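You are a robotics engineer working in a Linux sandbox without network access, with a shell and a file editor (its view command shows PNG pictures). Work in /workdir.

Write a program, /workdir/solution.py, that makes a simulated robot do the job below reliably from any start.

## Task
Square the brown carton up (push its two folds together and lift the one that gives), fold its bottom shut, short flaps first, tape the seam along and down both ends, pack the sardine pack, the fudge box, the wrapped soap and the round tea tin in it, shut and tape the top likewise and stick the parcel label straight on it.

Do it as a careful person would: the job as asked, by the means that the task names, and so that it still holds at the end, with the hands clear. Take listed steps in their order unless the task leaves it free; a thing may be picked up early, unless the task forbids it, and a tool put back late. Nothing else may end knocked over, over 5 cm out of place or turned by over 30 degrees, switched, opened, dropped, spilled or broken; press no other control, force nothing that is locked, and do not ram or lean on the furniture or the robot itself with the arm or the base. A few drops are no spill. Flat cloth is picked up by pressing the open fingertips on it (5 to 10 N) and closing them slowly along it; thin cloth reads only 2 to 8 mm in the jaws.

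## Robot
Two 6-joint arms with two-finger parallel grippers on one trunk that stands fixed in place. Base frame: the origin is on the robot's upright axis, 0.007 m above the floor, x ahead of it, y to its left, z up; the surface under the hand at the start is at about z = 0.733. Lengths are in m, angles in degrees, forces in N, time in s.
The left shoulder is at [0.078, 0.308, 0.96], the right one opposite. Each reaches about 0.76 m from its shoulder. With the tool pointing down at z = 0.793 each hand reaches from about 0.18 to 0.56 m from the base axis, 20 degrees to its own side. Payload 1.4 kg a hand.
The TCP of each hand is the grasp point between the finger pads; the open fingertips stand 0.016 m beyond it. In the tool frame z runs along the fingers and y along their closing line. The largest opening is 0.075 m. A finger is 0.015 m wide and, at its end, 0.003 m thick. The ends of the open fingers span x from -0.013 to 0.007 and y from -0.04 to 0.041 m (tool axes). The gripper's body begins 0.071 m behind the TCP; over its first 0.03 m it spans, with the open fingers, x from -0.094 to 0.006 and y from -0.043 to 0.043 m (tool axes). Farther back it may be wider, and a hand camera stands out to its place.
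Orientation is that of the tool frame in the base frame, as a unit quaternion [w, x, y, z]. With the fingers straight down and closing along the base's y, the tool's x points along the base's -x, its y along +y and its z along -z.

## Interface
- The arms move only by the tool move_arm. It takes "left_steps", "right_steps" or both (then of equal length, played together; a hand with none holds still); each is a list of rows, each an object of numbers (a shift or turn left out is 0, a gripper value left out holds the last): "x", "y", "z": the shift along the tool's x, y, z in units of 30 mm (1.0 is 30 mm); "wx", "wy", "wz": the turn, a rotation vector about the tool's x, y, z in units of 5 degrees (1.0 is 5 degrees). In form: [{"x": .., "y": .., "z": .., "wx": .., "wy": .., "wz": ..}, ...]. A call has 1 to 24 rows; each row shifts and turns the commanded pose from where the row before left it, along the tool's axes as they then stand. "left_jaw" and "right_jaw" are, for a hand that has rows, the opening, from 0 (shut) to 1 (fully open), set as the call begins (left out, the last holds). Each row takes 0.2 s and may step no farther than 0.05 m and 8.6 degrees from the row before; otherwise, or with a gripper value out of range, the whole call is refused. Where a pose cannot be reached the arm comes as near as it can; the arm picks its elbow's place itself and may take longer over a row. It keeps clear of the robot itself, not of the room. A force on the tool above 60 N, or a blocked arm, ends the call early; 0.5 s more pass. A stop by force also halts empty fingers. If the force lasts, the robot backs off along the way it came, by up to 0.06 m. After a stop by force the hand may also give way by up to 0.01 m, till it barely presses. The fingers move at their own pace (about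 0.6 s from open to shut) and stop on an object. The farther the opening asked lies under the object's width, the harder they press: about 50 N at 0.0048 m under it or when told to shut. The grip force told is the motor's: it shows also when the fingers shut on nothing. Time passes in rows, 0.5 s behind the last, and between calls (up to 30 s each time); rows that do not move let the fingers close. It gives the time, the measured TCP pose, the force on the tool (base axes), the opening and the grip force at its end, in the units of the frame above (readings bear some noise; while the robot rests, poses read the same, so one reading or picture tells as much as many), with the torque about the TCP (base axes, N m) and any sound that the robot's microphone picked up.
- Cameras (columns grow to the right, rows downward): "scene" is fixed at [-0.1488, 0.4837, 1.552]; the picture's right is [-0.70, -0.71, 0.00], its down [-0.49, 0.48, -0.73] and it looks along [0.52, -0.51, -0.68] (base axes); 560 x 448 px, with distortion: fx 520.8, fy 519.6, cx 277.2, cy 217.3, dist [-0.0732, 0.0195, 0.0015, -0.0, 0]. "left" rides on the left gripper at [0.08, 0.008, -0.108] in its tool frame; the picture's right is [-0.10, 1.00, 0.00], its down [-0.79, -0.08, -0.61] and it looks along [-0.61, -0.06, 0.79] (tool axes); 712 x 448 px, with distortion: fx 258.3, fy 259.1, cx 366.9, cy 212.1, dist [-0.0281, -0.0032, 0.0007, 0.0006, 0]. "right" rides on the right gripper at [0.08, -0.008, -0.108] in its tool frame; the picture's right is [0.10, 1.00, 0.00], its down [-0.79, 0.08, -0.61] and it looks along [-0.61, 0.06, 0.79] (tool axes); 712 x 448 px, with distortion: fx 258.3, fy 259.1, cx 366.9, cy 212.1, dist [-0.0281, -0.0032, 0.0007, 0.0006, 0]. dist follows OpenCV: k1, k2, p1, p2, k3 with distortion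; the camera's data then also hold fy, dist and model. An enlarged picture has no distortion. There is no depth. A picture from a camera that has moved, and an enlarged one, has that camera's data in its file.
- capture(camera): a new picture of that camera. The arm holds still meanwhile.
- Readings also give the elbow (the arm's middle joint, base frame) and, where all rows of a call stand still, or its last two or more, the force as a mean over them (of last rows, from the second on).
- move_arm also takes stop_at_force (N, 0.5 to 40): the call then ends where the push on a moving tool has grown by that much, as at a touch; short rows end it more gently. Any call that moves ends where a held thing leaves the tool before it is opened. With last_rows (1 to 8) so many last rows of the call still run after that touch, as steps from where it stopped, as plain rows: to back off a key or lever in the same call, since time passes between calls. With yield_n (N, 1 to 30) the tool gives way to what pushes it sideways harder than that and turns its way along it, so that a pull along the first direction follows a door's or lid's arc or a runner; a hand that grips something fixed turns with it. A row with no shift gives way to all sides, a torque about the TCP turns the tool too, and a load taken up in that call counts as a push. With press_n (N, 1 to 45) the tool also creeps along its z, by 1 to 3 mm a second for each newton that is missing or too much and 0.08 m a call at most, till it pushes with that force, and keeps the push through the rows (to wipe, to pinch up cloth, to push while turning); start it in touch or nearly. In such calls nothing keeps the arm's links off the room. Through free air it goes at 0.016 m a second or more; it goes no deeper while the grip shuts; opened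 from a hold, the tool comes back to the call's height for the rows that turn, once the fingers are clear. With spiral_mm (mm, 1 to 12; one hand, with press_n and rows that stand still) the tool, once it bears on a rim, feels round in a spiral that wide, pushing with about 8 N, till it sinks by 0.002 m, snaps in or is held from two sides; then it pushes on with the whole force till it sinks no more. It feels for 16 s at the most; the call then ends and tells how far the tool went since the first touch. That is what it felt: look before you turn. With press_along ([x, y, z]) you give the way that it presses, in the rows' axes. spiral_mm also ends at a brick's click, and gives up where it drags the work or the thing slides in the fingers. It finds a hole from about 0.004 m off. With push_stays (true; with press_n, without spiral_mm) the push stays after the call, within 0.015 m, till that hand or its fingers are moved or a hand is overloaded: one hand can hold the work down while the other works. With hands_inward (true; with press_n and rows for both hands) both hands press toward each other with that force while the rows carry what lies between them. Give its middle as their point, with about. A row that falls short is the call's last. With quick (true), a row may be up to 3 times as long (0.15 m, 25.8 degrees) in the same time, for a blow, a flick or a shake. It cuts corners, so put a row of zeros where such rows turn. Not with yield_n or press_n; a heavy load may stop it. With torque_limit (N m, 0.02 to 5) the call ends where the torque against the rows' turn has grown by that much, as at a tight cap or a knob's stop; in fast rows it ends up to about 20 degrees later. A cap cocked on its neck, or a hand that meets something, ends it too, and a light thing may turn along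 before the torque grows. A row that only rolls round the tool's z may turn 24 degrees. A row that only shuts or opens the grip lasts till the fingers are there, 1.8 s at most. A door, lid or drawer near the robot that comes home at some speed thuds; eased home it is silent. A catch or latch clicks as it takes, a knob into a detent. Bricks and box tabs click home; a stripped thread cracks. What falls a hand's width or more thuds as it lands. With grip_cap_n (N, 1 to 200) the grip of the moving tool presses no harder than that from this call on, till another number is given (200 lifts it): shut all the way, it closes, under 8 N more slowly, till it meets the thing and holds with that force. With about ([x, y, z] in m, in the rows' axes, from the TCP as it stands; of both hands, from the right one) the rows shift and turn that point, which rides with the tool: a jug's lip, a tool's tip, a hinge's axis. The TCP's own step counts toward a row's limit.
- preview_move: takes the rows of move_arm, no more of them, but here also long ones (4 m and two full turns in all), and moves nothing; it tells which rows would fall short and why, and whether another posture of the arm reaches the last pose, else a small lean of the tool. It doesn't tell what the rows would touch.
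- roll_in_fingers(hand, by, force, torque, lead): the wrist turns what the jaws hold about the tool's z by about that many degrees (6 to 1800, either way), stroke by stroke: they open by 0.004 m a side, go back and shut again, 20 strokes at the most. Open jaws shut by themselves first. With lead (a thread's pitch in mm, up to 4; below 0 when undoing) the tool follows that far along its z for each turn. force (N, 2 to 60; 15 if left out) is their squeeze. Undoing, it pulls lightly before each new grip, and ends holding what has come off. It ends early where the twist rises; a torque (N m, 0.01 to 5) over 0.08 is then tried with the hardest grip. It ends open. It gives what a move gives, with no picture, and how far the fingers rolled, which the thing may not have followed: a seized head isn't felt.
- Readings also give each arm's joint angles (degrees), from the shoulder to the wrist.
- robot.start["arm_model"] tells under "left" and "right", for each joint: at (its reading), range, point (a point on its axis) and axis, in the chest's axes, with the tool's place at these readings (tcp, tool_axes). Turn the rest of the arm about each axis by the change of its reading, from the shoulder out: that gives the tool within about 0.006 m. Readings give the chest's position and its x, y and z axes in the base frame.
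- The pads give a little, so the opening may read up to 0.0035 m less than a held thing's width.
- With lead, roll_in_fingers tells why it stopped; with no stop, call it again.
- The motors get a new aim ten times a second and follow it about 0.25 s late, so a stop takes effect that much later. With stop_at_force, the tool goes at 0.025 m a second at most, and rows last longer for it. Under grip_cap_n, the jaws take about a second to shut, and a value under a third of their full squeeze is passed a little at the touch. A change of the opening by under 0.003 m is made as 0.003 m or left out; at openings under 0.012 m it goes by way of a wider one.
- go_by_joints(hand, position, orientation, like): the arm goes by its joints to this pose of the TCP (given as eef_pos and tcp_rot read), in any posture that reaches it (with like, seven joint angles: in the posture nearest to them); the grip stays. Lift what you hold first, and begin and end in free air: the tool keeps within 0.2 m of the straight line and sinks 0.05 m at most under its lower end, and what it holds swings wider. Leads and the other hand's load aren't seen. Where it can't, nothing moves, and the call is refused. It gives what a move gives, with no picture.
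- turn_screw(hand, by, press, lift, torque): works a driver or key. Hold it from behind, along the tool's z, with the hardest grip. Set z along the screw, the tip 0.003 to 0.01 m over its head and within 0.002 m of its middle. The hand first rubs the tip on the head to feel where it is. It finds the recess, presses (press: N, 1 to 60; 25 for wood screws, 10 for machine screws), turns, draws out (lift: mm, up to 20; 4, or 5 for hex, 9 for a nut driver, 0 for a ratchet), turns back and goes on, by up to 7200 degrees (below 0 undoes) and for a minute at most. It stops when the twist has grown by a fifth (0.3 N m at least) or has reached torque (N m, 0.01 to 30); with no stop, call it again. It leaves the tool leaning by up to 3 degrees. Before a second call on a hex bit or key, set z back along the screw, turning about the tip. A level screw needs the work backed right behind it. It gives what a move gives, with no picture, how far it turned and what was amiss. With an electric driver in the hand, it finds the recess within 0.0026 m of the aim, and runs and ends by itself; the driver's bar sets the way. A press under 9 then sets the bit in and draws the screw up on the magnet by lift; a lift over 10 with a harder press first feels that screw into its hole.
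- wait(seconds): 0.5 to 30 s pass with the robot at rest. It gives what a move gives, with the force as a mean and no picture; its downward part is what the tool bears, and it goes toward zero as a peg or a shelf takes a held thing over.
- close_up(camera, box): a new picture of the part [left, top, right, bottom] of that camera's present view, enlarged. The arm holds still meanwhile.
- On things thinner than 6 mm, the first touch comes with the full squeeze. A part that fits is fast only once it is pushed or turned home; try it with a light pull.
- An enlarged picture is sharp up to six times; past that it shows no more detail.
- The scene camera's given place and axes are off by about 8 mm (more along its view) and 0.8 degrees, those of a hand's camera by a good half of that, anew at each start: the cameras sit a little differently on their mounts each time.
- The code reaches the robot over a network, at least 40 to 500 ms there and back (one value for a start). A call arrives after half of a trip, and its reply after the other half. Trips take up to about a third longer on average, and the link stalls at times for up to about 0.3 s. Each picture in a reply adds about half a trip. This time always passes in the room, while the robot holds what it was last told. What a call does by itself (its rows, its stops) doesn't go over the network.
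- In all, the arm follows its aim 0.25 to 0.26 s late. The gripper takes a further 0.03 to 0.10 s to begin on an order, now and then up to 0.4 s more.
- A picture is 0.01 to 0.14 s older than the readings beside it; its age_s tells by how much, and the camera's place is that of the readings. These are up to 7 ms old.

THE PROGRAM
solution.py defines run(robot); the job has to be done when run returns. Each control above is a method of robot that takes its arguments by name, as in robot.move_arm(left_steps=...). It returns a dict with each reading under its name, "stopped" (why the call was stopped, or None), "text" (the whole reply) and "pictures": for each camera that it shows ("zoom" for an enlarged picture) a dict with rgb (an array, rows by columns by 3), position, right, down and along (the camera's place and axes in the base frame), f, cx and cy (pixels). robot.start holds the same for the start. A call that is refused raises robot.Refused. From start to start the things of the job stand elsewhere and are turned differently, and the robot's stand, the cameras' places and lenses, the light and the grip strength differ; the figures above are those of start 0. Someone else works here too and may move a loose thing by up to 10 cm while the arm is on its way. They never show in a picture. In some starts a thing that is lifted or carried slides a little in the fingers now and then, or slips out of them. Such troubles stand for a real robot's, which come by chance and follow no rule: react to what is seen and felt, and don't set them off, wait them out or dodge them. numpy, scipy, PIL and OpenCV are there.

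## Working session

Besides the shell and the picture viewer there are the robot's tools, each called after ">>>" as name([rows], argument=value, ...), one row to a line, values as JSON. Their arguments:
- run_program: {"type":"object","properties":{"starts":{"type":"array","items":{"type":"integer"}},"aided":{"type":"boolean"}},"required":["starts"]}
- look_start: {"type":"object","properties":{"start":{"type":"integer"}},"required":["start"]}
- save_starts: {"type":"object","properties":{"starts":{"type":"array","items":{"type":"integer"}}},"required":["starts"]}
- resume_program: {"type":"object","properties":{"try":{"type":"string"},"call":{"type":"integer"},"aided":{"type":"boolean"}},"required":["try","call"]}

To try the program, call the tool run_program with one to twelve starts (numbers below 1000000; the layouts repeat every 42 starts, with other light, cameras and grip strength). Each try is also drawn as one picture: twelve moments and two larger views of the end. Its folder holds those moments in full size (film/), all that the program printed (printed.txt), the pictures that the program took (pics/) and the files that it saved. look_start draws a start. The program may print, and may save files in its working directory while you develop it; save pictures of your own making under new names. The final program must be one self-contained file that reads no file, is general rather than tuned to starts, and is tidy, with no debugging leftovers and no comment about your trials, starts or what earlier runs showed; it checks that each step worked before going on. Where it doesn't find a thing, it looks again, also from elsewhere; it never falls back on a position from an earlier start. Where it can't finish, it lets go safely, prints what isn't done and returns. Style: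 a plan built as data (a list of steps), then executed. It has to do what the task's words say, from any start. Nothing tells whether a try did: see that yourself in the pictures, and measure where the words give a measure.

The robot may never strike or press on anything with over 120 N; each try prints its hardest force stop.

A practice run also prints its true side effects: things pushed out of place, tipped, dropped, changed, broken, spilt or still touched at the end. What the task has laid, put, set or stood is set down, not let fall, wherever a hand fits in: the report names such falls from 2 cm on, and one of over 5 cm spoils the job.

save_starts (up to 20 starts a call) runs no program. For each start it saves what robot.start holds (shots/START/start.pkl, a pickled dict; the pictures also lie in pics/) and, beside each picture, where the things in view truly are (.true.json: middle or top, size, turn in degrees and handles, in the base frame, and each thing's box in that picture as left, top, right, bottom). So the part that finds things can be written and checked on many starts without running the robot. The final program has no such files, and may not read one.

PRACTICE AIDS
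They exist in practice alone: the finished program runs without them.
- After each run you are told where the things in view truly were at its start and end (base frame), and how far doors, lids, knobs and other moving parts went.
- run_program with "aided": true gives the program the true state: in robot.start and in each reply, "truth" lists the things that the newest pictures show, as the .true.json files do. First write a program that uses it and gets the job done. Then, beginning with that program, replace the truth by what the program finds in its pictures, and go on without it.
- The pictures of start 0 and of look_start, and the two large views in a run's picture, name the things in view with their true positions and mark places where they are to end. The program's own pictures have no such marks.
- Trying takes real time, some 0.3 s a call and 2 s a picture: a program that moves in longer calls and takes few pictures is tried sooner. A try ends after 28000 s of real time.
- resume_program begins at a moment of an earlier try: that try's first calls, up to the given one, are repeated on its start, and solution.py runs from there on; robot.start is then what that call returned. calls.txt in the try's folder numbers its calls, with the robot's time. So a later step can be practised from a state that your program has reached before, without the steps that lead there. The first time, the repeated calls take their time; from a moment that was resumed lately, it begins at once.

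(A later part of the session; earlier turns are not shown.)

```bash
cd /workdir; cat p/former.py
```

```text
from mover import *

# ---------------------------------------------------------------- forming the carton

# The corners of the shut fingers' tip, and the ways in which the fingers' edges run from them.
TIP_CORNERS, FINGER_EDGES = grid((0.0075, -0.0075), (-0.003, 0.003), [0]), grid((0, -1), (-0.29, 0.29), [-1])
PINCH, LOOSE, ASTRIDE, CARTON_WEIGHT = 0.05, 0.018, 0.046, 1.4

# The corner's angle in the flat carton, when the newly opened one is let go, and from where it springs back to square.
FLAT, SPRUNG, OVERBENT = 2, 60, 135.5

# Where both arms reach all round the flat carton, and how far from there they still do: x, y and the heading of its length.
OPENING_SPOT, OPENING_SLACK = np.array([0.43, -0.24, 80]), np.array([0.07, 0.12, 16])

# The flat carton's half sizes, and its middle in its level frame.
SLAB, SLAB_MIDDLE = np.array([0.206, 0.1355, 0.004]), pose(-0.085 * X)

# The same for the standing carton, whose best heading depends on the work.
WORK_SPOT, FOLDING, TAPING = np.array([0.41, -0.2]), 116, 128


def sheared(carton, corner, share=0.5):
    """The carton with another corner angle; it stays in place this share of the way from its front wall to its back wall."""
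    other = bent(carton, {"corner": corner})
    shift = carton_plates(carton)["back"].pose[:3, 3] - carton_plates(other)["back"].pose[:3, 3]
    return other._replace(pose=pose(share * shift) @ other.pose)


def tipped(carton):
    """The lying carton, with its bottom end raised."""
    edge = apply(carton.pose, [0, -(WIDTH + CARD) / 2, HEIGHT / 2 + FLAP])
    return carton._replace(pose=pose(edge, rot(carton.pose[:3, 0], 25)) @ pose(-edge) @ carton.pose)


def astride(corner):
    """The opening of jaws astride a fold with this angle."""
    return ASTRIDE * np.interp(corner, (55, 90, 105), (0.62, 1, 1.2))


def overhung(slabs):
    """What it costs that the flat carton, with its middle at these poses, would catch under the robot's trunk as it opens."""
    rim = grid(np.linspace(-1, 1, 21), (-1, 1), [0], [0]) * [*SLAB, 0]
    near = distance(carry(slabs, rim) * [1, 1, 0] + TRUNK[0].pose[:3, 3], TRUNK[0]).min(-1)
    return np.maximum(0, 0.03 - near) / 0.008


def slant(turns, outward):
    """By how many degrees the shut fingers' foremost edge leans outward from upright."""
    edges = turns @ FINGER_EDGES.T
    return np.degrees(np.arctan2(outward @ edges, Z @ edges)).min(-1)


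def tip_on(point, turns, *normals):
    """Tool poses whose shut fingertips touch, at the point, the faces with these normals."""
    return tip_at(point + sum((np.abs(n @ turns) @ [0.008, 0.003, 0])[..., None] * n for n in normals), turns)


class Former(Mover):
    """Opens the flat carton, stands it up and squares it."""

    def fold_push(self, side, carton, angles, other=None, but=()):
        """The way of a hand's shut tips at its fold, from above the table through these corner angles.

        Only a push on the very crease opens the carton, so the tips are so turned that, stood on the table, their foremost corner is level with it."""
        G = ground(carton.pose, self.table)
        out = SIGN[side] * G[:3, 0]
        creases = [[-0.12, 0, CARD] - rot(Y, a) @ X * (0.17 if a < 80 else 0.145) if side == "right" else [0.12, 0, CARD] for a in (FLAT, *angles)]
        skew, tilt, roll = grid(range(-70, 71, 10), range(20, 57, 4), range(0, 360, 15)).T
        turns = rot(Z, heading(-out) + skew) @ rot(Y, 180 - tilt) @ rot(Z, roll)
        ends = TIP_CORNERS @ np.swapaxes(turns, 1, 2)
        behind, heights = (v - v.min(1, keepdims=True) for v in (ends @ out, ends[..., 2]))
        miss = np.where(behind < 0.001, np.abs(heights - creases[0][2]), 0).max(1)
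        prefer = (miss / 0.001) ** 2 + (skew / 60) ** 2 + ((tilt - 38) / 20) ** 2 + np.maximum(0, 1 - slant(turns, out) / 8) ** 2
        n, along = grid(np.flatnonzero(prefer < 2.5), (0, -0.018, 0.018, -0.033, 0.033)).T
        turns, ends, behind, prefer = (v[n.astype(int)] for v in (turns, ends, behind, prefer))
        poses = [tip_at(apply(G, crease + along[:, None] * Y) - ends[np.arange(len(n)), behind.argmin(1)], turns) for crease in creases[1:]]
        poses = [pose(0.02 * out + 0.04 * Z) @ poses[0], pose(0.008 * out) @ poses[0]] + poses
        stages = [Stage(P, 0, self.solids("carton", *but), moved(pose(-0.012 * out), shape("carton", bent(carton, {"corner": a}))), other=other)
                  for P, a in zip(poses, [angles[0], angles[0], *angles])]
        Q = self.arms[side].inverse(poses[2])[0]
        stages.append(Stage(pose(0.02 * Z) @ self.arms[side].forward(Q + self.give(side, Q, -30 * out)), 0, ()))
        return self.choose(side, stages, prefer + (along / 0.04) ** 2)

    def fold_pushes(self, carton, angles, but=()):
        left = self.fold_push("left", carton, angles, None, but)
        return [left, self.fold_push("right", carton, angles, self.arms["left"].inverse(left.poses[2])[0], but)]

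    def straddle(self, carton, angles, other=None, but=()):
        """The way of the right hand onto the raised fold and through these corner angles, with a fingertip on each wall beside it."""
        G, stages = ground(carton.pose, self.table), []
        apart = ANY_TURN[:, :, 1] * np.sign(ANY_TURN[:, 2, 1:2])
        inward, up = (ASTRIDE * apart @ G[:3, ::2]).T
        upper = np.outer(inward, X) + 0.008 * np.abs(ANY_TURN[:, :, 0] @ G[:3, :3]) * [-1, 0, 1]
        for a in angles:
            plates = carton_plates(bent(carton, {"corner": a}))
            top = apply(inv(G), corners([plates["back"]]))
            poses = tip_at(apply(G, [top[:, 0].min(), 0, top[:, 2].max()] + upper) - astride(a) / 2 * apart, ANY_TURN)
            stages.append(Stage(poses, astride(a), self.solids("carton", *but), moved(G @ pose([0.008, 0, -0.004]) @ inv(G), plates.values()), other=other))
        stages.insert(0, stages[0]._replace(poses=pose(0.025 * Z - 0.035 * G[:3, 0]) @ stages[0].poses, opening=ASTRIDE))
        return self.choose("right", stages, (np.maximum(0, 0.032 - upper[:, 0]) / 0.008) ** 2 + (np.maximum(0, 0.028 - up) / 0.008) ** 2)

    def feel_table(self, choices):
        """Ease the tips onto the table under their second poses. Gives their poses, raised or lowered so that those just touch it."""
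        goals = {c.side: tip_on(np.r_[apply(c.poses[1], TIP)[:2], self.table], c.poses[1][:3, :3], Z) for c in choices}
        self.creep({side: pose(0.012 * Z) @ goal for side, goal in goals.items()}, tries=1, speed=0.07)
        self.move(goals, GENTLY, push={side: -4 * Z for side in goals})
        log("   table felt", [(mm(self.lag(side)), self.effort(side).round()) for side in goals])  #D
        if min(self.lag(side)[2] for side in goals) < -0.009:
            raise Failed("a fingertip met something above the table")
        return {c.side: pose((self.point(c.side)[2] + 0.001 - apply(c.poses[1], TIP)[2]) * Z) @ c.poses for c in choices}

    def opening_cost(self, carton):
        """How hard the flat carton is to open and take where it lies, were the goods out of the way."""
        left, right = self.fold_pushes(carton, (FLAT, 25, 60, 88), GOODS)
        holding = self.straddle(carton, (25, 60, 100), but=GOODS)
        standing = self.stand_plan(bent(carton, {"corner": 94}), self.arms["right"].inverse(holding.poses[-1])[0], but=GOODS, most=10)[1]
        return max(overhung(ground(carton.pose, 0) @ SLAB_MIDDLE), *(choice.cost for choice in (left, right, holding, standing)))

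    def opening_spot(self, carton):
        """Where to open the flat carton: about the usual spot, unless other things leave no room there."""
        spots = OPENING_SPOT + grid(np.arange(-0.15, 0.1, 0.01), np.arange(-0.28, 0.15, 0.02), range(-32, 25, 4))
        places, unusual = pose(spots * [1, 1, 0] + self.table * Z, rot(Z, spots[:, 2])), np.linalg.norm((spots - OPENING_SPOT) / OPENING_SLACK, axis=1)
        cramped = self.crowding(places, [Solid(pose(0.01 * Z), SLAB)], self.solids("carton", *GOODS), 0.008, 0.06) + overhung(places)
        if cramped[unusual < 1.3].min() < 2:
            return OPENING_SPOT
        within = inv(ground(carton.pose, self.table) @ SLAB_MIDDLE) @ carton.pose
        return cheapest_of(0.5 * cramped + unusual, lambda n: (self.opening_cost(carton._replace(pose=places[n] @ within)), spots[n]), 50)[1]

    def nudge_plan(self, carton, spot, trouble, blocked):
        """The push on an edge that brings the flat carton nearest to a spot where it is easily opened, if any does; but not along the blocked ways."""
        G = ground(carton.pose, self.table) @ SLAB_MIDDLE
        edge, along, aside, length = grid((0, 90, 180, 270), np.linspace(-0.88, 0.88, 7), (-11, 0, 11), (0.03, 0.06, 0.095)).T
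        normals = rot(Z, edge) @ X
        points, ways = (normals + along[:, None] * np.cross(Z, normals)) * SLAB * [1, 1, 0], -rot(Z, edge + aside) @ X
        lever = np.cross(points, ways)[:, 2]
        twist = np.c_[ways, np.outer(lever / 0.12 ** 2, Z)] * (length / (1 + (lever / 0.12) ** 2))[:, None]
        places = [G @ nudge(share * twist) for share in (0, 0.25, 0.5, 0.75, 1)]
        fixed, hands = self.solids("carton", *GOODS), [Solid(pose([0.245 * s, 0, 0.045]), (0.03, 0.02, 0.02)) for s in (1, -1)]

        def badness(P):
            yaw = np.degrees(np.arctan2(P[:, 1, 0], P[:, 0, 0]))
            return (((np.c_[P[:, :2, 3], yaw] - spot) / OPENING_SLACK) ** 2).sum(1) + self.crowding(P, hands, fixed, 0.03, 9) / 5 + overhung(P)

        def squeeze(P):
            return self.crowding(P, [Solid(pose(0.01 * Z), SLAB)], self.solids("carton"), 0.015, 0.06)

        loss = badness(places[-1]) - badness(G[None]) + np.maximum(0, np.max([squeeze(P) for P in places[2::2]], 0) - 0.7 * squeeze(G[None])) + 3 * length
        loss += sum(99 * (ways @ G[:3, :3].T @ way > 0.7) for way in blocked)

        def plan(n):
            out, choices = G[:3, :3] @ normals[n], []
            poses = [tip_on(apply(P[n], points[n] + 0.002 * Z), ANY_TURN, out, Z) for P in places]
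            poses = [pose(0.014 * out + 0.045 * Z) @ poses[0], pose(0.012 * out) @ poses[0]] + poses
            for side in SIDES:
                J = self.arms[side].jacobian(self.arms[side].inverse(poses[4])[0], TIP)
                sinking = (J[:, 2] * (-out @ J) / STIFFNESS).sum(1) / (J[:, 2] ** 2 / STIFFNESS).sum(1)
                prefer = np.maximum(0, sinking) ** 2 + np.minimum(0, slant(ANY_TURN, out) / 25) ** 2 + 2 + 2 * ANY_TURN[:, 2, 2]
                choices.append(self.choose(side, [Stage(P, 0, self.solids("carton")) for P in poses], prefer))
            choice = cheapest(choices)
            after = carton._replace(pose=places[-1][n] @ inv(G) @ carton.pose)
            return (choice.cost + min(self.opening_cost(after), 6)) / 3 if choice.cost < FAIR else 99, (choice, out, after)

        cost, made = cheapest_of(loss, plan, 60)
        log("   nudge", badness(G[None]), cost, made[0].side, made[0].cost, mm(made[2].pose[:2, 3]), heading(made[2].pose[:3, 0]))  #D
        return made if cost < min(trouble, 6) / 3 + 0.5 * (trouble > FAIR) else None

    def lay_handy(self, attempt):
        """Push the flat carton by its edges to where both hands can get at it, and move the goods that are in the way."""
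        if not lying(self.carton):
            return
        standing = resting(bent(self.carton, {"corner": 90})._replace(pose=self.carton.pose @ turn(X, 90)), self.table)
        places, cost = self.work_spots([standing], but=GOODS)
        work = Solid(places[cost.argmin()] @ standing.pose, (LENGTH / 2 + 0.065, WIDTH / 2 + 0.04, 0.3))
        unhandy = angle(self.carton, "corner") < 14 and self.opening_cost(self.carton) > 2.5
        blocked, spot = [], self.opening_spot(self.carton) if unhandy else OPENING_SPOT
        wanted = Solid(pose(spot * [1, 1, 0] + self.table * Z, rot(Z, spot[2])), SLAB + [0, 0.02, 0.3])
        self.make_room(work, Solid(ground(self.carton.pose, self.table) @ SLAB_MIDDLE, (0.3, 0.1, 0.3)), *[wanted] * int(unhandy))
        log("   opening spot", spot, unhandy)  #D
        for pushes in range(9 * unhandy):
            trouble = self.opening_cost(self.watch())
            log("   opening cost", trouble)  #D
            plan = pushes < 8 and trouble > 1.7 + 0.15 * pushes and self.nudge_plan(self.carton, spot, trouble, blocked)
            if not plan:
                break
            choice, out, after = plan
            self.make_way(choice)
            self.come_to([choice])
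            way = self.feel_table([choice])[choice.side]
            for goal in way[1:]:
                self.creep({choice.side: goal}, 0.002, 2, 5, {choice.side: [out, np.cross(Z, out)]}, speed=0.05)
                log("     push", mm(self.point(choice.side)[2] - self.table), mm(self.lag(choice.side)), self.effort(choice.side).round())  #D
                if np.linalg.norm(self.effort(choice.side)) > 9 or np.linalg.norm(self.lag(choice.side)) > 0.023:
                    blocked.append(-out)
                    break
            else:
                blocked = []
            self.move({choice.side: pose(0.01 * out + 0.05 * Z) @ self.hand(choice.side)})
            self.things["carton"] = after
            self.step_back(choice.side)
        G, hand = ground(self.carton.pose, self.table), np.vstack(hand_parts(0))
        low = carry(inv(G) @ self.fold_push("left", self.carton, (FLAT, 88), but=GOODS).poses[1], hand)
        low = low[low[:, 2] - hand[:, 3] < 0.06]
        if self.fold_push("left", self.carton, (FLAT, 88)).cost > 2:
            self.make_room(Solid(G @ pose((low.min(0) + low.max(0)) / 2), np.ptp(low, axis=0) / 2 + [0.04, 0.04, 0.3]), work)

    def push_folds(self, goals, span, force, corner, speed=0.07, rest=0, **options):
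        """Move the hands on, while the right one pushes along its wall and the left one holds against that."""
        along = force * (math.cos(math.radians(corner)) * span - math.sin(math.radians(corner)) * Z)
        self.move(goals, speed, rest, push={"left": -max(along @ span, 0) * span - min(2, 0.4 * force) * Z, "right": along}, **options)
        self.things["carton"] = bent(self.carton, {"corner": corner})

    def leave_fold(self, span):
        """Draw the left tip out from under its fold."""
        self.move({"left": pose([0.012 * span + 0.001 * Z, 0.028 * span + 0.006 * Z, 0.028 * span + 0.05 * Z]) @ self.hand("left")}, 0.05)

    def seat_tips(self, choices):
        """Stand the right tip on the table, and push the carton up to it with the left one. Gives the hands' ways from there, and the way between them."""
        ways = self.feel_table(choices)
        span = unit((self.point("left") - self.point("right")) * [1, 1, 0])
        ways["right"] = pose((self.point("right") - apply(ways["right"][2], TIP)) * [1, 1, 0]) @ ways["right"]
        self.move({"right": ways["right"][2]}, GENTLY, 2, push={"right": -3 * Z})
        stop = ((apply(ways["right"][2], TIP) - apply(choices[1].poses[2], TIP)) @ span - 0.006) * span
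        self.move({"left": pose(0.012 * Z) @ ways["left"][1]}, 0.06)
        self.creep({"left": pose(0.0015 * Z) @ ways["left"][1]}, 0.0015, speed=0.04)
        self.creep({"left": pose(stop + 0.001 * Z) @ ways["left"][2]}, 0.002, 3, 3, {"left": np.cross(Z, span)}, speed=GENTLY)
        ways["left"] = pose((self.point("left") - apply(ways["left"][2], TIP)) * [1, 1, 0]) @ ways["left"]
        self.move({"left": ways["left"][2]}, GENTLY, 2, push={"left": -3 * Z - 2 * span})
        return ways, span

    def break_open(self, carton, attempt):
        """Push the carton's folds together, lift the right one till the creases yield, and let it sink back as far as it will."""
        angles = (FLAT, 12, 25, 40, 60, 75, 88, 100)
        choices = self.fold_pushes(carton, angles)
        log("   folds", why(*choices))  #D
        self.come_to(choices, most=2 * FAIR)
        self.check_still(carton, 0.006)
        ways, span = self.seat_tips(choices)

        def goals(n):
            return {side: way[n] for side, way in ways.items()}

        most = 17 + 3 * (attempt % 4)
        forces = np.interp(angles, (FLAT, 12, 25, 40, 75, 90), (0.7 * most, most, 0.5 * most + 8, 0.5 * most + 3.5, 5, 1.5))
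        self.push_folds(goals(2), span, 0.3 * most, 20, GENTLY, 3)
        for n, force in enumerate(forces, 2):
            corner = angles[n - 2]
            self.push_folds(goals(n), span, force, max(0.82 * corner, corner - 5), 0.07 if n > 2 else GENTLY, 3 * (n == 2))
            apart = np.linalg.norm(self.point("left") - self.point("right")) + 0.0007 * np.linalg.norm(self.effort("right")) - 0.008
            peek("truth", (n, force, mm(apart), [(mm(apply(inv(ground(carton.pose, self.table)), self.point(k))), self.effort(k).round()) for k in SIDES]))  #D
            if apart > 0.406 if corner > 35 else apart < abs(0.24 + 0.17 * np.exp(1j * math.radians(corner))) - 0.014:
                break
        else:
            self.wait(8)
        self.push_folds(goals(n), span, 1.5, corner, rest=2)
        away = pose([0.03 * Z - 0.02 * span, 0.09 * Z - 0.03 * span]) @ ways["right"][2]
        self.move({"right": np.r_[pose(-0.02 * Z) @ ways["right"][n:3:-1], away]}, 0.07)
        self.leave_fold(span)
        self.step_back("right")
        if angle(self.watch(*[bent(carton, {"corner": a}) for a in (25, 42, 4)]), "corner") < 14:
            raise Failed("the carton did not open")

    def raise_walls(self, carton):
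        """Lift the fold that has given till the walls stand upright, if the hands can get at it. The right hand stays on it, and holds the carton down."""
        corner = angle(carton, "corner")
        angles = [corner] + [a for a in (40, 58, 75, 90) if a > corner + 5] + [103, 95]
        left = self.fold_push("left", carton, (corner, 95))
        right = self.straddle(carton, angles, self.arms["left"].inverse(left.poses[2])[0])
        log("   astride", why(left, right))  #D
        if max(left.cost, right.cost) > 2 * FAIR:
            return False
        self.come_to([left, right], (0, ASTRIDE))
        self.check_still(carton, 0.008)
        span, anchor = ground(carton.pose, 0)[:3, 0], pose(0.001 * Z) @ self.feel_table([left])["left"][2]
        self.creep({"left": anchor, "right": right.poses[1]}, 0.004, 2, 3, {"left": [X, Y]}, speed=0.04)
        for corner, goal in zip(angles, right.poses[1:]):
            self.push_folds({"left": anchor, "right": goal}, span, 2.5 + 1.5 * (corner == 95), min(corner, 85), jaws={"right": astride(corner)})
            self.shoot("scene") if corner > 70 else None  #D
            peek("truth", (corner, [(mm(self.lag(k)), self.effort(k).round()) for k in SIDES])) if corner > 70 else None  #D
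            if corner > 100:
                self.wait(5)
        self.leave_fold(span)
        self.step_back("left")
        if not 70 < angle(self.watch(*[bent(self.carton, {"corner": a}) for a in (94, 60, 30)], free=["left"]), "corner") < 115:
            raise Failed("the walls did not stay upright")
        return True

    def pinch_for(self, side, hinge, cartons, others=(), alone=False, slip_out=False):
        """The best way for a hand to pinch a flap and take the carton through these states.

        Alone, it must hold the carton over its middle, or that swings down. It may leave by slipping out backwards, with the jaws just loose."""
        lean, flip, off, skew = grid(range(-70, 71, 10), (0, 180), np.linspace(-1, 1, 7), (0, -12, -24) if alone else [0]).T
        plates = [carton_plates(carton) for carton in cartons]
        flaps = [P.pop(hinge) for P in plates]
        at, turns = np.outer(off * (flaps[0].half[0] - (0.02 if slip_out else 0.035)), X) + (FLAP / 2 - 0.018) * Z, rot(Y, 180 + lean) @ rot(Z, flip)
        entry, held, out = pose(at, rot(X, skew) @ turns), pose(at, turns), pose(0.055 * Z - 0.015 * turns[:, :, 2])
        solids, rests = self.solids("carton"), [list(P.values()) for P in plates]
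        stages = [Stage(flaps[0].pose @ out @ entry, PINCH, solids + rests[0] + flaps[:1]), Stage(flaps[0].pose @ entry, PINCH, solids, rests[0])]
        stages += [Stage(flap.pose @ held, CARD, solids, rest) for flap, rest in zip(flaps[1:], rests[1:])]
        leaving = (held @ pose(-0.075 * Z), LOOSE) if slip_out else (out @ held, PINCH)
        stages.append(Stage(flaps[-1].pose @ leaving[0], leaving[1], solids + rests[-1] + flaps[-1:] * slip_out))
        stages[:len(others)] = [stage._replace(other=q) for stage, q in zip(stages, others)]
        lever = at[:, 0] - apply(inv(flaps[-1].pose), sheared(cartons[-1], 90).pose[:3, 3])[0]
        return self.choose(side, stages, 0.5 * off ** 2 + (lean / 80) ** 2 + (skew / 30) ** 2 + alone * (lever / 0.07) ** 4)

    def work_spots(self, cartons, yaw=FOLDING, step=0.02, yaws=None, but=()):
        """Moves for the standing carton in these states, and what each costs for lack of room and of reach. The first leaves it in place."""
        B = sheared(cartons[0], 90).pose
        steps = np.r_[[[*(B[:2, 3] - WORK_SPOT), heading(B[:3, 0])]], grid(*[np.arange(-4, 5) * step] * 2, yaws or yaw + np.arange(-3, 4) * 200 * step)]
        places = pose(np.c_[WORK_SPOT + steps[:, :2], np.zeros(len(steps))], rot(Z, wrap(steps[:, 2] - steps[0, 2], 180))) @ pose(-B[:3, 3] * [1, 1, 0])
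        unhandy = ((steps[:, :2] / 0.045) ** 2).sum(1) + np.minimum((wrap(steps[:, 2] - yaw, 180) / 6) ** 2, 4)
        return places, np.max([self.crowding(places, shape("carton", c), self.solids("carton", *but), 0.045, 0.03) for c in cartons], 0) + unhandy * min(1, 0.02 / step) ** 2

    def pinch(self, carton, choices):
        self.come_to(choices, (PINCH, PINCH))
        self.check_still(carton)
        self.creep({c.side: c.poses[1] for c in choices}, 0.004, 2, 5)
        for c in choices:
            if not 0.0012 < self.grip(c.side, 0) < 0.0065:
                raise Failed("the jaws missed the flap")

    def take_through(self, cartons, choices, numbers):
        """Take the pinched carton through those of its states."""
        for n in numbers:
            self.things["carton"], landing = cartons[n], n == len(cartons) - 1
            for c in choices:
                middle = apply(inv(c.poses[n + 1]), sheared(cartons[n], 90).pose[:3, 3]) if len(choices) == 1 else TIP
                self.load[c.side] = Load(weight=0 if landing else CARTON_WEIGHT / len(choices), middle=middle)
            self.move({c.side: c.poses[n + 1] for c in choices}, 0.035 if landing else 0.1)
            self.shoot("scene")  #D
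            peek("truth", (mm(cartons[n].pose[:3, 3] - self.table * Z), cartons[n].form[0], [(mm(self.opening(c.side)), mm(self.lag(c.side))) for c in choices]))  #D
            if min(self.opening(c.side) for c in choices) < 0.001:
                raise Failed("the flap slipped out of the jaws")

    def let_go(self, choices):
        for c in choices:
            self.grip(c.side, PINCH)
        self.move({c.side: c.poses[-1] for c in choices})
        self.step_back(*[c.side for c in choices])

    def stand_plan(self, carton, holder=None, attempt=0, but=(), most=60):
        """How a hand can take the open carton by a bottom flap and stand it where there is room: its states, and the hand's way.

        If the right arm holds it at first, with the joints given, that falls to the left hand."""
        corner = angle(carton, "corner")
        first, slack = (tipped(carton), min(corner, SPRUNG)) if lying(carton) else (resting(carton, self.table + 0.03), corner)
        standing = resting(carton._replace(pose=carton.pose @ turn(X, 90 * lying(carton))), self.table)
        places, cost = self.work_spots([sheared(standing, slack, 1)], FOLDING, 0.04, range(58, 150, 15), but)
        sides, others = (SIDES, ()) if holder is None else (["left"], [holder] * 2)

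        def plan(n):
            way = [resting(carton._replace(pose=P), self.table + 0.05) for P in blend(first.pose, places[n] @ standing.pose, np.array([0.3, 0.65, 1]))]
            way = [sheared(c, slack + share * (corner - slack), 1) for c, share in zip([first, *way], (0.45, 0.3, 0.15, 0))]
            cartons = [carton, *way, resting(way[-1], self.table)]
            choice = cheapest(self.pinch_for(side, (wall, "bottom"), cartons, others, True) for side in sides for wall in LONG[:2 - lying(carton)])
            return choice.cost + sum(self.crowding(pose()[None], shape("carton", c), self.solids("carton", *but), 0.02, 1)[0] for c in way[1:3]), (cartons, choice)

        return cheapest_of(cost + np.random.default_rng(attempt).uniform(0, 0.7, len(cost)), plan, most)[1]

    def stand(self, carton, attempt, held=False):
        """Stand the carton on its top flaps where there is room. If it is held, the right hand lets go once the left one has it."""
        cartons, choice = self.stand_plan(carton, self.joints("right") if held else None, attempt)
        log("   stand", why(choice), mm(cartons[-1].pose[:2, 3]), heading(cartons[-1].pose[:3, 0]))  #D
        if held:
            self.pinch(carton, [choice])
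            self.ease("right")
            self.move({"right": pose(0.04 * Z - 0.04 * carton.pose[:3, 0]) @ self.hand("right")}, jaws={"right": ASTRIDE + 0.012})
        self.make_way(choice, [solid for c in cartons for solid in shape("carton", c)])
        if not held:
            self.pinch(carton, [choice])
        self.take_through(cartons, [choice], range(1, 6))
        self.let_go([choice])
        return self.watch(*[sheared(self.carton, angle(self.carton, "corner") + more, 1) for more in (0, -10, 25)])

    def open_up(self, attempt):
        """Open the flat carton, and stand it up."""
        if lying(self.watch()):
            if angle(self.carton, "corner") < 14:
                self.break_open(self.carton, attempt)
            held = self.raise_walls(self.carton)
            self.stand(self.carton, attempt, held)

    def shear_to(self, corner, carton, holds):
        """Work the hands, which hold walls of the carton in this state, till it shows that corner. Gives the corner that it shows."""
        aim, planned = angle(carton, "corner"), carton_plates(carton)
        for left in range(4)[::-1]:
            seen = angle(self.watch(carton, free=()), "corner")
            if abs(seen - corner) < 1 or not left:
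                return seen
            aim += np.clip(corner - seen, -6, 6)
            wanted = carton_plates(sheared(carton, aim))
            self.move({side: wanted[wall].pose @ inv(planned[wall].pose) @ hand for side, wall, hand in holds}, GENTLY)

    def square_plan(self, carton, attempt):
        """How both hands can lean the walls over and set the carton down square where there is room: its states, the walls that they hold, and their ways."""
        states = [sheared(carton, a) for a in (90, OVERBENT + 2, 92)]
        places, cost = self.work_spots(states[:2])

        def plan(n):
            cartons = [carton, carton] + [c._replace(pose=places[n] @ c.pose) for c in states + states[:1]]
            cartons[1:-1], found = [resting(c, self.table + 0.015) for c in cartons[1:-1]], []
            for first in LONG:
                left = self.pinch_for("left", (first, "bottom"), cartons)
                for second in sorted(set(WALLS) - {first}) if left.cost < DOABLE else ["left"]:
                    right = self.pinch_for("right", (second, "bottom"), cartons, self.arms["left"].inverse(left.poses)[0])
                    found.append((left.cost + right.cost + 1.5 * (second in SHORT), (cartons, (first, second), [left, right])))
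            return cheapest(found)

        return cheapest_of(cost + np.random.default_rng(attempt).uniform(0, 0.5, len(cost)), plan, 4)[1]

    def square(self, attempt):
        """With a flap in each hand, lean the walls the other way till the creases yield, and set the carton down square."""
        carton = self.watch()
        cost = self.work_spots([carton])[1]
        if abs(angle(carton, "corner") - 90) < 2 and cost[0] < cost.min() + 2:
            return
        cartons, walls, choices = self.square_plan(carton, attempt)
        if max(c.cost for c in choices) > 2 * FAIR:
            carton = self.stand(carton, attempt)
            cartons, walls, choices = self.square_plan(carton, attempt)
        log("   true", walls, why(*choices), mm(cartons[-1].pose[:2, 3]), heading(cartons[-1].pose[:3, 0]))  #D
        self.pinch(carton, choices)
        self.take_through(cartons, choices, (1, 2, 3))
        self.shear_to(OVERBENT, cartons[3], [(c.side, wall, c.poses[4]) for c, wall in zip(choices, walls)])
        self.wait(30)
        self.take_through(cartons, choices, (4, 5))
        self.shear_to(92, cartons[5], [(c.side, wall, c.poses[6]) for c, wall in zip(choices, walls)])
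        self.let_go(choices)
        if abs(angle(self.watch(), "corner") - 90.5) > 3 + 0.7 * attempt:
            raise Failed("the carton did not stay square")
```

```bash
cd /workdir; cat p/handler.py p/mover.py
```

```text
from survey import *

# ---------------------------------------------------------------- keeping track of the things, picking and placing

FAIR, DOABLE = 3.0, 9.0
GUN_WEIGHT = 5.0


def ground(T, table):
    """The level frame on the table under a pose, with x along its heading."""
    return pose([*T[:2, 3], table], rot(Z, heading(T[:3, 0])))


def lying(carton):
    return bool(abs(carton.pose[2, 2]) < 0.7)


def resting(carton, table):
    """The carton, let down or raised till it touches the table."""
    return carton._replace(pose=pose((table - corners(shape("carton", carton))[:, 2].min()) * Z) @ carton.pose)


def astray(name, one, other):
    """How far a thing in one state sticks out of where it is in the other."""
    first, second = (shape(name, thing) for thing in (one, other))
    points = np.concatenate([corners([s]) if s.sides == 4 else apply(s.pose, np.r_[np.eye(3), -np.eye(3)] * s.half) for s in first])
    return np.min([distance(points, solid) for solid in second], 0).max()


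def cheapest_of(first_costs, plan, most=120):
    """Make plans in the order of their first costs for as long as that may pay. Gives the least sum of costs and its plan."""
    best = np.inf, None
    for n in np.argsort(first_costs)[:most]:
        if first_costs[n] + 0.5 < best[0]:
            cost, made = plan(n)
            best = cheapest([best, (first_costs[n] + cost, made)])
    return best


class Handler(Surveyor):
    """Keeps track of the things, which may be moved meanwhile, and of what the hands hold."""

    def __init__(self, robot):
        super().__init__(robot)
        self.shut, self.packed = set(), {}

    @property
    def carton(self):
        return self.things["carton"]

    def find_near(self, name, views):
        """The best sighting of a loose thing where it was, or else round about."""
        thing, blockers = self.things[name], self.blockers(name)
        seen = refit(name, views, thing, blockers, form=np.full(len(thing.form), 0.02))
        if seen.score < SURE:
            area = np.repeat(thing.pose[:2, 3], 2) + [-0.16, 0.16, -0.16, 0.16]
            ways = [way._replace(form=thing.form) for way in stances(name, self.table)]
            seen = max(seen, search(name, views, ways, area, blockers, lift=0.003, form=np.full(len(thing.form), 0.02)), key=lambda s: s.score + 0.08 * (s is seen))
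        return seen

    def review(self):
        """Look over the bench, and note which of the loose things have been moved."""
        names = (self.things.keys() & self.home.keys()) - {"carton", "leaflet", *self.packed}
        views = self.look() if names else []
        for name in names:
            seen = self.find_near(name, views)
            if seen.score > SURE and astray(name, seen.thing, self.things[name]) > 0.012:
                peek("seen", self, name, views, seen)  #D
                self.things[name] = seen.thing

    def hold(self, side, name, thing, grip):
        """From now on the thing, given in the tool's frame, rides with the hand."""
        self.things.pop(name, None)
        weight, middle = (GUN_WEIGHT, apply(thing.pose, GUN_MIDDLE)) if name == "tape gun" else (0.8 * (name in GOODS), TIP)
        self.load[side] = Load(balls_round(shape(name, thing), pose()), weight, middle, TIP, name, thing, grip)

    def check_held(self, side):
        """See that the hand still has its thing, and how that sits in the jaws by now."""
        load, hand = self.load[side], self.hand(side)
        if self.opening(side) < 0.012:
            raise Failed(f"the {load.name} slipped out of the jaws")

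        def slid(v, frame=hand):
            return load.thing._replace(pose=frame @ nudge(v) @ load.thing.pose)

        views = self.look(around=corners(shape(load.name, slid(np.zeros(6)))))
        result = fit(views, lambda v: shape(load.name, slid(v)), np.zeros(6), [0.006, 0.002, 0.006, 0.02, 0.15, 0.02], self.blockers(load.name), 0.006)
        peek("fit", load.name, views, result.eyes, shape(load.name, slid(result.values)), result.match)  #D
        log("   held", load.name, result.match, result.count, mm(result.values[:3]), np.degrees(result.values[3:]).round(), peek("held", load.name, slid(result.values)))  #D
        if result.match > 0.4:
            self.hold(side, load.name, slid(result.values, pose()), load.grip @ inv(nudge(result.values)))

    def unload(self, side):
        load = self.load[side]
        if load.name:
            self.things[load.name] = load.thing._replace(pose=self.hand(side) @ load.thing.pose)
        self.load[side] = Load()

    def release(self, side, opening):
        """Let go, and open wider if the thing has turned and is wedged in the jaws."""
        self.unload(side)
        self.ease(side)
        for wider in (0, 0.007, 0.014):
            self.grip(side, opening + wider)
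            log("   released", mm(self.opening(side)), self.reply[side + "_gripper_force"]) if wider or self.reply[side + "_gripper_force"] > 0.8 else None  #D
            if self.reply[side + "_gripper_force"] < 1.5:
                break

    def make_way(self, choice, solids=()):
        """Take the other hand away if it is near where this one is to go, or where these solids will be."""
        other, Q = OTHER[choice.side], self.arms[choice.side].inverse(choice.poses)[0]
        passed = np.vstack([self.arms[choice.side].balls(Q, HAND_ENDS)[0].reshape(-1, 3), *[corners([solid]) for solid in solids]])
        if self.nearness(other, self.joints(other), passed) < 0.2:
            self.lookout(other, choice.poses[-1][:3, 3], 0.5, 0.42, passed)

    def fit_carton(self, views, guess, play):
        """Fit the carton, and try other angles for each flap that doesn't show clearly where it should."""
        options = dict(blockers=self.blockers("carton"), lift=0.002, tilt=1.0)
        seen = refit("carton", views, guess, form=play, **options)
        for n, hinge in enumerate(HINGES[1:], 1):
            if play[n] > 5 and seen.fit.proof[3 + n] < 28 and seen.score > SEEN:
                others = [refit("carton", views, bent(seen.thing, {hinge: a}), shift=0.003, twist=1, form=np.where(np.arange(9) == n, 15, 2),
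                                spans=(20, 8, 4), **options) for a in range(0, 97, 24)]
                seen = max([seen] + others, key=lambda s: s.fit.proof.sum() + 7 * (s is seen))
        return seen

    def watch(self, *guesses, free=SIDES):
        """Look at the carton, and take the best fit from these guesses of its state. The free hands may move to see more."""
        guesses = guesses or [self.carton]
        middle = guesses[0].pose[:3, 3]
        plays = [0.2 if end in self.shut else 4 * 2 ** (up * guesses[0].pose[2, 2]) for end, up in ENDS.items()]
        play = np.r_[1 if self.shut else 8, np.repeat(plays, 4)]
        for attempt in range(3):
            for side in free if attempt else ():
                self.lookout(side, middle, 0.3 + 0.12 * attempt, 0.3 - 0.1 * attempt)
            views = self.look(around=None if attempt else middle + 1.2 * (corners(shape("carton", guesses[0])) - middle))
            found = [self.fit_carton(views, guess, play) for guess in guesses]
            for guess in guesses if max(seen.score for seen in found) < 0.55 else ():
                way = guess._replace(pose=inv(ground(guess.pose, 0)) @ guess.pose)
                yaws = heading(guess.pose[:3, 0]) + np.arange(-80, 81, 10)
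                for place in likely_places(views, shape("carton", way), np.repeat(middle[:2], 2) + [-0.2, 0.2, -0.2, 0.2], yaws, 3):
                    found.append(self.fit_carton(views, way._replace(pose=place @ way.pose), play))
            seen = max(found, key=lambda s: s.score + 0.03 * (s is found[0]))
            peek("seen", self, "carton", views, seen)  #D
            if seen.score > 0.5 - 0.05 * attempt:
                self.things["carton"] = seen.thing
                return seen.thing
        raise Failed("the carton is not as it should be")

    def find_carton(self):
        """Find the carton, on whichever face it has come to rest and however far it is open."""
        stiff = flap_angles(self.carton, SHORT, "bottom").min() > 60
        ways = grid([90], (0, 90, 180, 270)) if stiff else grid((2, 25, 50, 75, 100), (90, 180))
        guesses = [bent(self.carton, {"corner": corner})._replace(pose=ground(self.carton.pose, 0) @ turn(X, roll)) for corner, roll in ways]
        return self.watch(*[resting(guess, self.table) for guess in [self.carton] + guesses])

    def check_still(self, carton, within=0.012):
        """With the hands about to touch it: see that the carton is where it was."""
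        far, turned = gap(self.watch(carton, free=()).pose, carton.pose)
        if far > within or turned > 5:
            raise Failed("the carton was moved")

    def step_back(self, *sides):
        """Take hands to where they see the carton; first one that is far over on the other's side."""
        middle = self.carton.pose[:3, 3]
        for side in sorted(sides or SIDES, key=lambda side: min(-0.1, SIGN[side] * (self.point(side) - middle)[1])):
            self.lookout(side, middle)

    def crowding(self, places, solids, others, room, overhang):
        """What it costs to move solids by each of these poses: for nearness to the others and to the rim of the free table."""
        balls = balls_round(solids, pose())
        centres = carry(places, balls)
        near = np.min([(distance(centres, solid) - balls[:, 3]).min(-1) for solid in others], 0)
        outward = unit(np.roll(self.free, -1, 0) - self.free)[:, ::-1] * [1, -1]
        beyond = (centres[..., :2] @ outward.T - (outward * self.free).sum(1)).max((-1, -2))
        return 6 * np.maximum(0, 1 - near / room) ** 2 + 20 * (near < 0) + 5 * (near < room / 4) + (np.maximum(0, beyond) / overhang) ** 2

    def come_to(self, choices, openings=(0.0, 0.0), most=DOABLE):
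        """Take each hand through free air to the first pose of its choice, and settle it there."""
        for choice in choices:
            if choice.cost > most:
                raise Failed(f"the {choice.side} hand lacks reach or room")
        for choice, opening in zip(choices, openings):
            self.go(choice.side, choice.poses[0], opening)
        self.creep({choice.side: choice.poses[0] for choice in choices}, tries=2)
from handler import *

# ---------------------------------------------------------------- picking and placing the goods

SQUEEZE = {"sardine pack": 12, "fudge box": 8.4, "wrapped soap": 11, "tea tin": 13, "tape gun": 200}

# Where the jaws take the gun's handle, in the gun's frame.
GUN_HOLD = pose([-0.186, 0.031, 0])

# A thing to be moved: the grips that will do and the level frames where it may end, each with their costs;
# the height to come down from; and the solids that hem the hand in there, which has to be put up with.
Errand = namedtuple("Errand", "name grips prefer goals costs rise fence", defaults=(None, None, 0.06, []))


def level_frames(name, thing):
    """Frames where a thing is held, with z up and y along a way in which the jaws may close on it; and its half sizes in them."""
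    if name == "tape gun":
        return (thing.pose @ GUN_HOLD)[None], np.array([0.06, 0.011, 0.029])
    solid = shape(name, thing)[0]
    up = int(np.abs(solid.pose[2, :3]).argmax())
    across, along = sorted(set(range(3)) - {up}, key=lambda k: solid.half[k])
    yaws = np.arange(0, 360, 20) if solid.sides > 4 and up == 2 else heading(solid.pose[:3, along]) + np.array([0, 180])
    return pose(solid.pose[:3, 3], rot(Z, yaws)), solid.half[[along, across, up]]


def grips_on(half):
    """Tool poses in the level frame of a thing with these half sizes, and what each costs."""
    tilt, off = grid(range(-48, 49, 6), (0, -0.25, 0.25) if half[0] > 0.03 else [0]).T
    turns = rot(Y, 180 + tilt)
    height = np.maximum(half[2] - 0.022, 0.005 - half[2] + 0.008 * np.abs(turns[:, 2]).sum(1))
    return tip_at(np.outer(off * half[0], X) + np.outer(height, Z) + 0.008 * turns[:, :, 2], turns), (tilt / 45) ** 2 + np.abs(off)


class Mover(Handler):
    """Moves the goods from place to place."""

    def close_look(self, side, name):
        """Find a thing afresh in a hand's camera and the scene's. Gives whether it lies about where it was."""
        thing = self.things[name]
        views = self.look((side, "scene"), corners(shape(name, thing)).mean(0) + 0.15 * grid((-1, 1), (-1, 1), [0]))
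        seen = self.find_near(name, views)
        peek("seen", self, name, views, seen)  #D
        if seen.score < SEEN:
            self.things[name] = self.hunt(name)
            return False
        slip = offset(views[0].eye, seen.fit.eyes[0])
        near = apply(views[0].eye @ inv(nudge(0.6 * slip)) @ inv(views[0].eye), seen.thing.pose[:3, 3])
        self.things[name] = seen.thing._replace(pose=pose(np.r_[near[:2], seen.thing.pose[2, 3]], seen.thing.pose[:3, :3]))
        return astray(name, thing, seen.thing) < 0.012

    def pick_plan(self, side, errand):
        """The best way for a hand to take a thing so that it can also put it at one of the goals, if there are any.

        The hand may lean to the side, but not for a frail thing, which would be wedged and crushed."""
        name, grips, prefer = errand[:3]
        frames, half = level_frames(name, self.things[name])
        if errand.goals is not None:
            pairs = (errand.goals @ grips[:, None]).reshape(-1, 4, 4)
            placing = self.rate(side, self.put_stages(errand, pairs, 2 * half[1]), np.add.outer(prefer, errand.costs).ravel(), 0, 3)
            prefer = np.minimum(placing.reshape(len(grips), -1).min(1), 99) - bool(errand.fence) * min(placing.min(), DOABLE)
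        lean, twist = grid((0, -9, 9) if SQUEEZE[name] > 10 else [0], (0, -8, 8) if name == "tape gun" else [0]).T
        leans = pose(np.outer(0.0006 * np.abs(lean), Z), rot(Z, twist) @ rot(X, lean))
        poses = ((frames @ leans[:, None]).reshape(-1, 4, 4) @ grips[:, None]).reshape(-1, 4, 4)
        prefer = np.add.outer(prefer, np.repeat(np.abs(lean) / 6 + np.abs(twist) / 10, len(frames))).ravel()
        opening = min(OPEN, 2 * half[1] + 0.024)
        choice = self.choose(side, [Stage(pose(0.045 * Z) @ poses @ pose(-0.025 * Z), opening, self.solids()), Stage(poses, opening, self.solids(name))], prefer)
        return choice.cost, choice, grips[choice.index // (len(leans) * len(frames))], frames[choice.index % len(frames)], opening

    def put_stages(self, errand, poses, width):
        return [Stage(pose(up * Z) @ poses, width + 0.008, errand.fence or self.solids(errand.name)) for up in (errand.rise, errand.rise / 2, 0)]

    def push_free(self, name):
        """Push a good that the jaws cannot get round to where there is more room. Gives whether that could be done."""
        solids, ways = shape(name, self.things[name]), rot(Z, np.arange(0, 360, 20)) @ X

        def plan(n):
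            line = [*solids[0].pose[:2, 3], self.table + 0.013] - np.outer(np.arange(0, 0.09, 0.002), ways[n])
            behind = tip_at(line[(distance(line, solids[0]) > 0.014).argmax()], ANY_TURN)
            stages = [Stage(pose(0.02 * Z) @ behind @ pose(-0.03 * Z), 0, self.solids()), Stage(behind, 0, self.solids()),
                      Stage(pose(0.064 * ways[n]) @ behind, 0, self.solids(name))]
            choice = cheapest(self.choose(side, stages, 1 + ANY_TURN[:, 2, 2]) for side in SIDES)
            return choice.cost, choice

        choice = cheapest_of(self.crowding(pose(0.05 * ways), solids, self.solids(name), 0.055, 0.03), plan, 8)[1]
        log("   push", name, why(choice), mm(choice.poses[2][:3, 3] - choice.poses[1][:3, 3]))  #D
        if choice.cost > 1.5 * FAIR:
            return False
        self.make_way(choice)
        self.come_to([choice])
        self.creep({choice.side: choice.poses[1]}, 0.004, 2, 4, speed=0.04)
        self.move({choice.side: choice.poses[2]}, GENTLY)
        self.move({choice.side: self.drawn_back(choice.side, choice.poses[2], 0.07)}, 0.06)
        self.close_look(choice.side, name)
        return True

    def seize(self, side, name, goal, width, squeeze):
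        """Lower the open jaws round a thing, and close them on it."""
        self.creep({side: pose(0.034 * (Z - goal[2, 1] * goal[:3, 1])) @ goal}, 0.002, 2, speed=0.08)
        self.creep({side: goal}, 0.003, 3, 4, speed=0.035)
        if np.linalg.norm(self.lag(side) / [0.016, 0.016, 0.008 if name in GOODS else 0.012]) > 1:
            log("   lag", mm(self.lag(side)), self.effort(side).round(), mm(self.point(side) - self.table * Z))  #D
            raise Failed(f"the fingers met something on their way to the {name}")
        if abs(self.grip(side, 0, squeeze) - width) > 0.011:
            raise Failed(f"the jaws missed the {name}")
        log("   gripped", name, mm(self.opening(side)), mm(width), self.reply[side + "_gripper_force"])  #D

    def take(self, errand, sides=SIDES):
        """Pick a thing up with the hand that is best for the errand. Gives that hand."""
        name = errand.name
        for left in range(5)[::-1]:
            cost, choice, grip, frame, opening = cheapest(self.pick_plan(side, errand) for side in sides)
            log("   pick", name, why(choice))  #D
            if cost > 1.5 * FAIR and sides == SIDES and left > 2 and self.push_free(name):
                continue
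            side = choice.side
            self.make_way(choice)
            self.come_to([choice], [opening])
            if self.close_look(side, name):
                break
        else:
            raise Failed(f"the {name} does not stay where it was seen")
        frames, half = level_frames(name, self.things[name])
        found = frames[gap(frames, frame)[1].argmin()]
        goal = found @ inv(frame) @ choice.poses[1]
        self.seize(side, name, goal, 2 * half[1], SQUEEZE[name])
        self.hold(side, name, self.things[name]._replace(pose=inv(found @ grip) @ self.things[name].pose), grip)
        self.move({side: self.drawn_back(side, goal, 0.07)}, 0.06)
        log("   lifted", mm(self.opening(side)), self.reply[side + "_gripper_force"])  #D
        self.check_held(side)
        return side

    def put_plan(self, side, errand):
        return self.choose(side, self.put_stages(errand, errand.goals @ self.load[side].grip, self.opening(side)), errand.costs)

    def put(self, side, errand):
        """Set what the hand holds down at the best of the errand's goals."""
        choice, width = self.put_plan(side, errand), self.opening(side)
        log("   put", errand.name, why(choice), mm(errand.goals[choice.index][:3, 3]))  #D
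        self.make_way(choice)
        self.come_to([choice], [None])
        for up in (*np.linspace(errand.rise, 0.016, int(errand.rise / 0.035) + 1)[1:], 0):
            if up:
                self.creep({side: pose(up * Z) @ choice.poses[2]}, 0.003, 2, 4, {side: Z}, speed=0.06)
            else:
                self.move({side: choice.poses[2]}, GENTLY, push={side: -2.5 * Z})
            log("     down", mm(up), mm(self.lag(side)), self.effort(side).round())  #D
            if self.lag(side)[2] < (-0.008 if up else -0.015) - 0.0015 * self.load[side].weight or self.opening(side) < 0.012:
                self.move({side: choice.poses[0]}, 0.08)
                raise Failed(f"the {errand.name} did not get down to its place")
        self.release(side, width + 0.011)
        self.creep({side: choice.poses[1::-1]}, 0.012, 3, 6, speed=0.08, grip_cap_n=200)

    def free_spots(self, name, thing, keep_off=(), handy=1.0, but=None):
        """Level frames for a thing on the table, the best first, and what each costs for lack of room and for being unhandy for the right arm."""
        half = level_frames(name, thing)[1]
        x, y, yaw = grid(np.arange(0.2, 0.6, 0.025), np.arange(-0.6, 0.45, 0.025), range(0, 180, 45)).T
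        spots = pose(np.c_[x, y, np.full(len(x), self.table + half[2])], rot(Z, yaw))
        left, right = (np.hypot(x - SHOULDER[side][0], y - SHOULDER[side][1]) for side in SIDES)
        own = left if thing.pose[1, 3] > -0.1 else right
        cost = self.crowding(spots, [Solid(pose(), half)], self.solids(name, but) + list(keep_off), 0.055, 0.01) + 2 * np.hypot(x - thing.pose[0, 3], y - thing.pose[1, 3])
        cost += handy * np.clip((right - 0.42) / 0.04, 0, 1.5) ** 2 + (np.maximum(0, np.abs(own - 0.34) - 0.1) / 0.03) ** 2 + (np.maximum(0, 0.28 - x) / 0.03) ** 2
        best = np.argsort(cost)[:200]
        spots = np.array([spots[best], spots[best] @ turn(Z, 180)])
        taking = self.rate("right", [Stage(spots @ pose((0.025 - half[2]) * Z, rot(Y, 162)), OPEN, self.solids(name, but, *["carton"] * lying(self.carton)))], stay=0)
        cost = cost[best] + handy * np.minimum(taking.reshape(2, -1).min(0) / FAIR, 1)
        best = np.argsort(cost)[:30]
        return np.concatenate(spots[:, best]), np.tile(cost[best], 2)

    def setting_down(self, name, thing, keep_off=(), handy=1.0):
        """The errand of setting a good on a free spot."""
        spots, costs = self.free_spots(name, thing, keep_off, handy)
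        return Errand(name, *grips_on(level_frames(name, thing)[1]), spots, costs - costs[0])

    def shift_aside(self, name, keep_off=(), handy=1.0):
        errand = self.setting_down(name, self.things[name], keep_off, handy)
        if keep_off and gap(errand.goals[0], self.things[name].pose)[0] < 0.012:
            return
        side = self.take(errand)
        self.put(side, errand)
        self.close_look(side, name)
        self.step_back()

    def make_room(self, zone, *keep_off):
        """Move the goods that reach into a solid out of it."""
        for name in GOODS:
            balls = balls_round(shape(name, self.things[name]), pose())
            if (distance(balls[:, :3], zone) < balls[:, 3]).any():
                self.shift_aside(name, [solid._replace(half=np.subtract(solid.half, 0.02)) for solid in (zone, *keep_off)])
```

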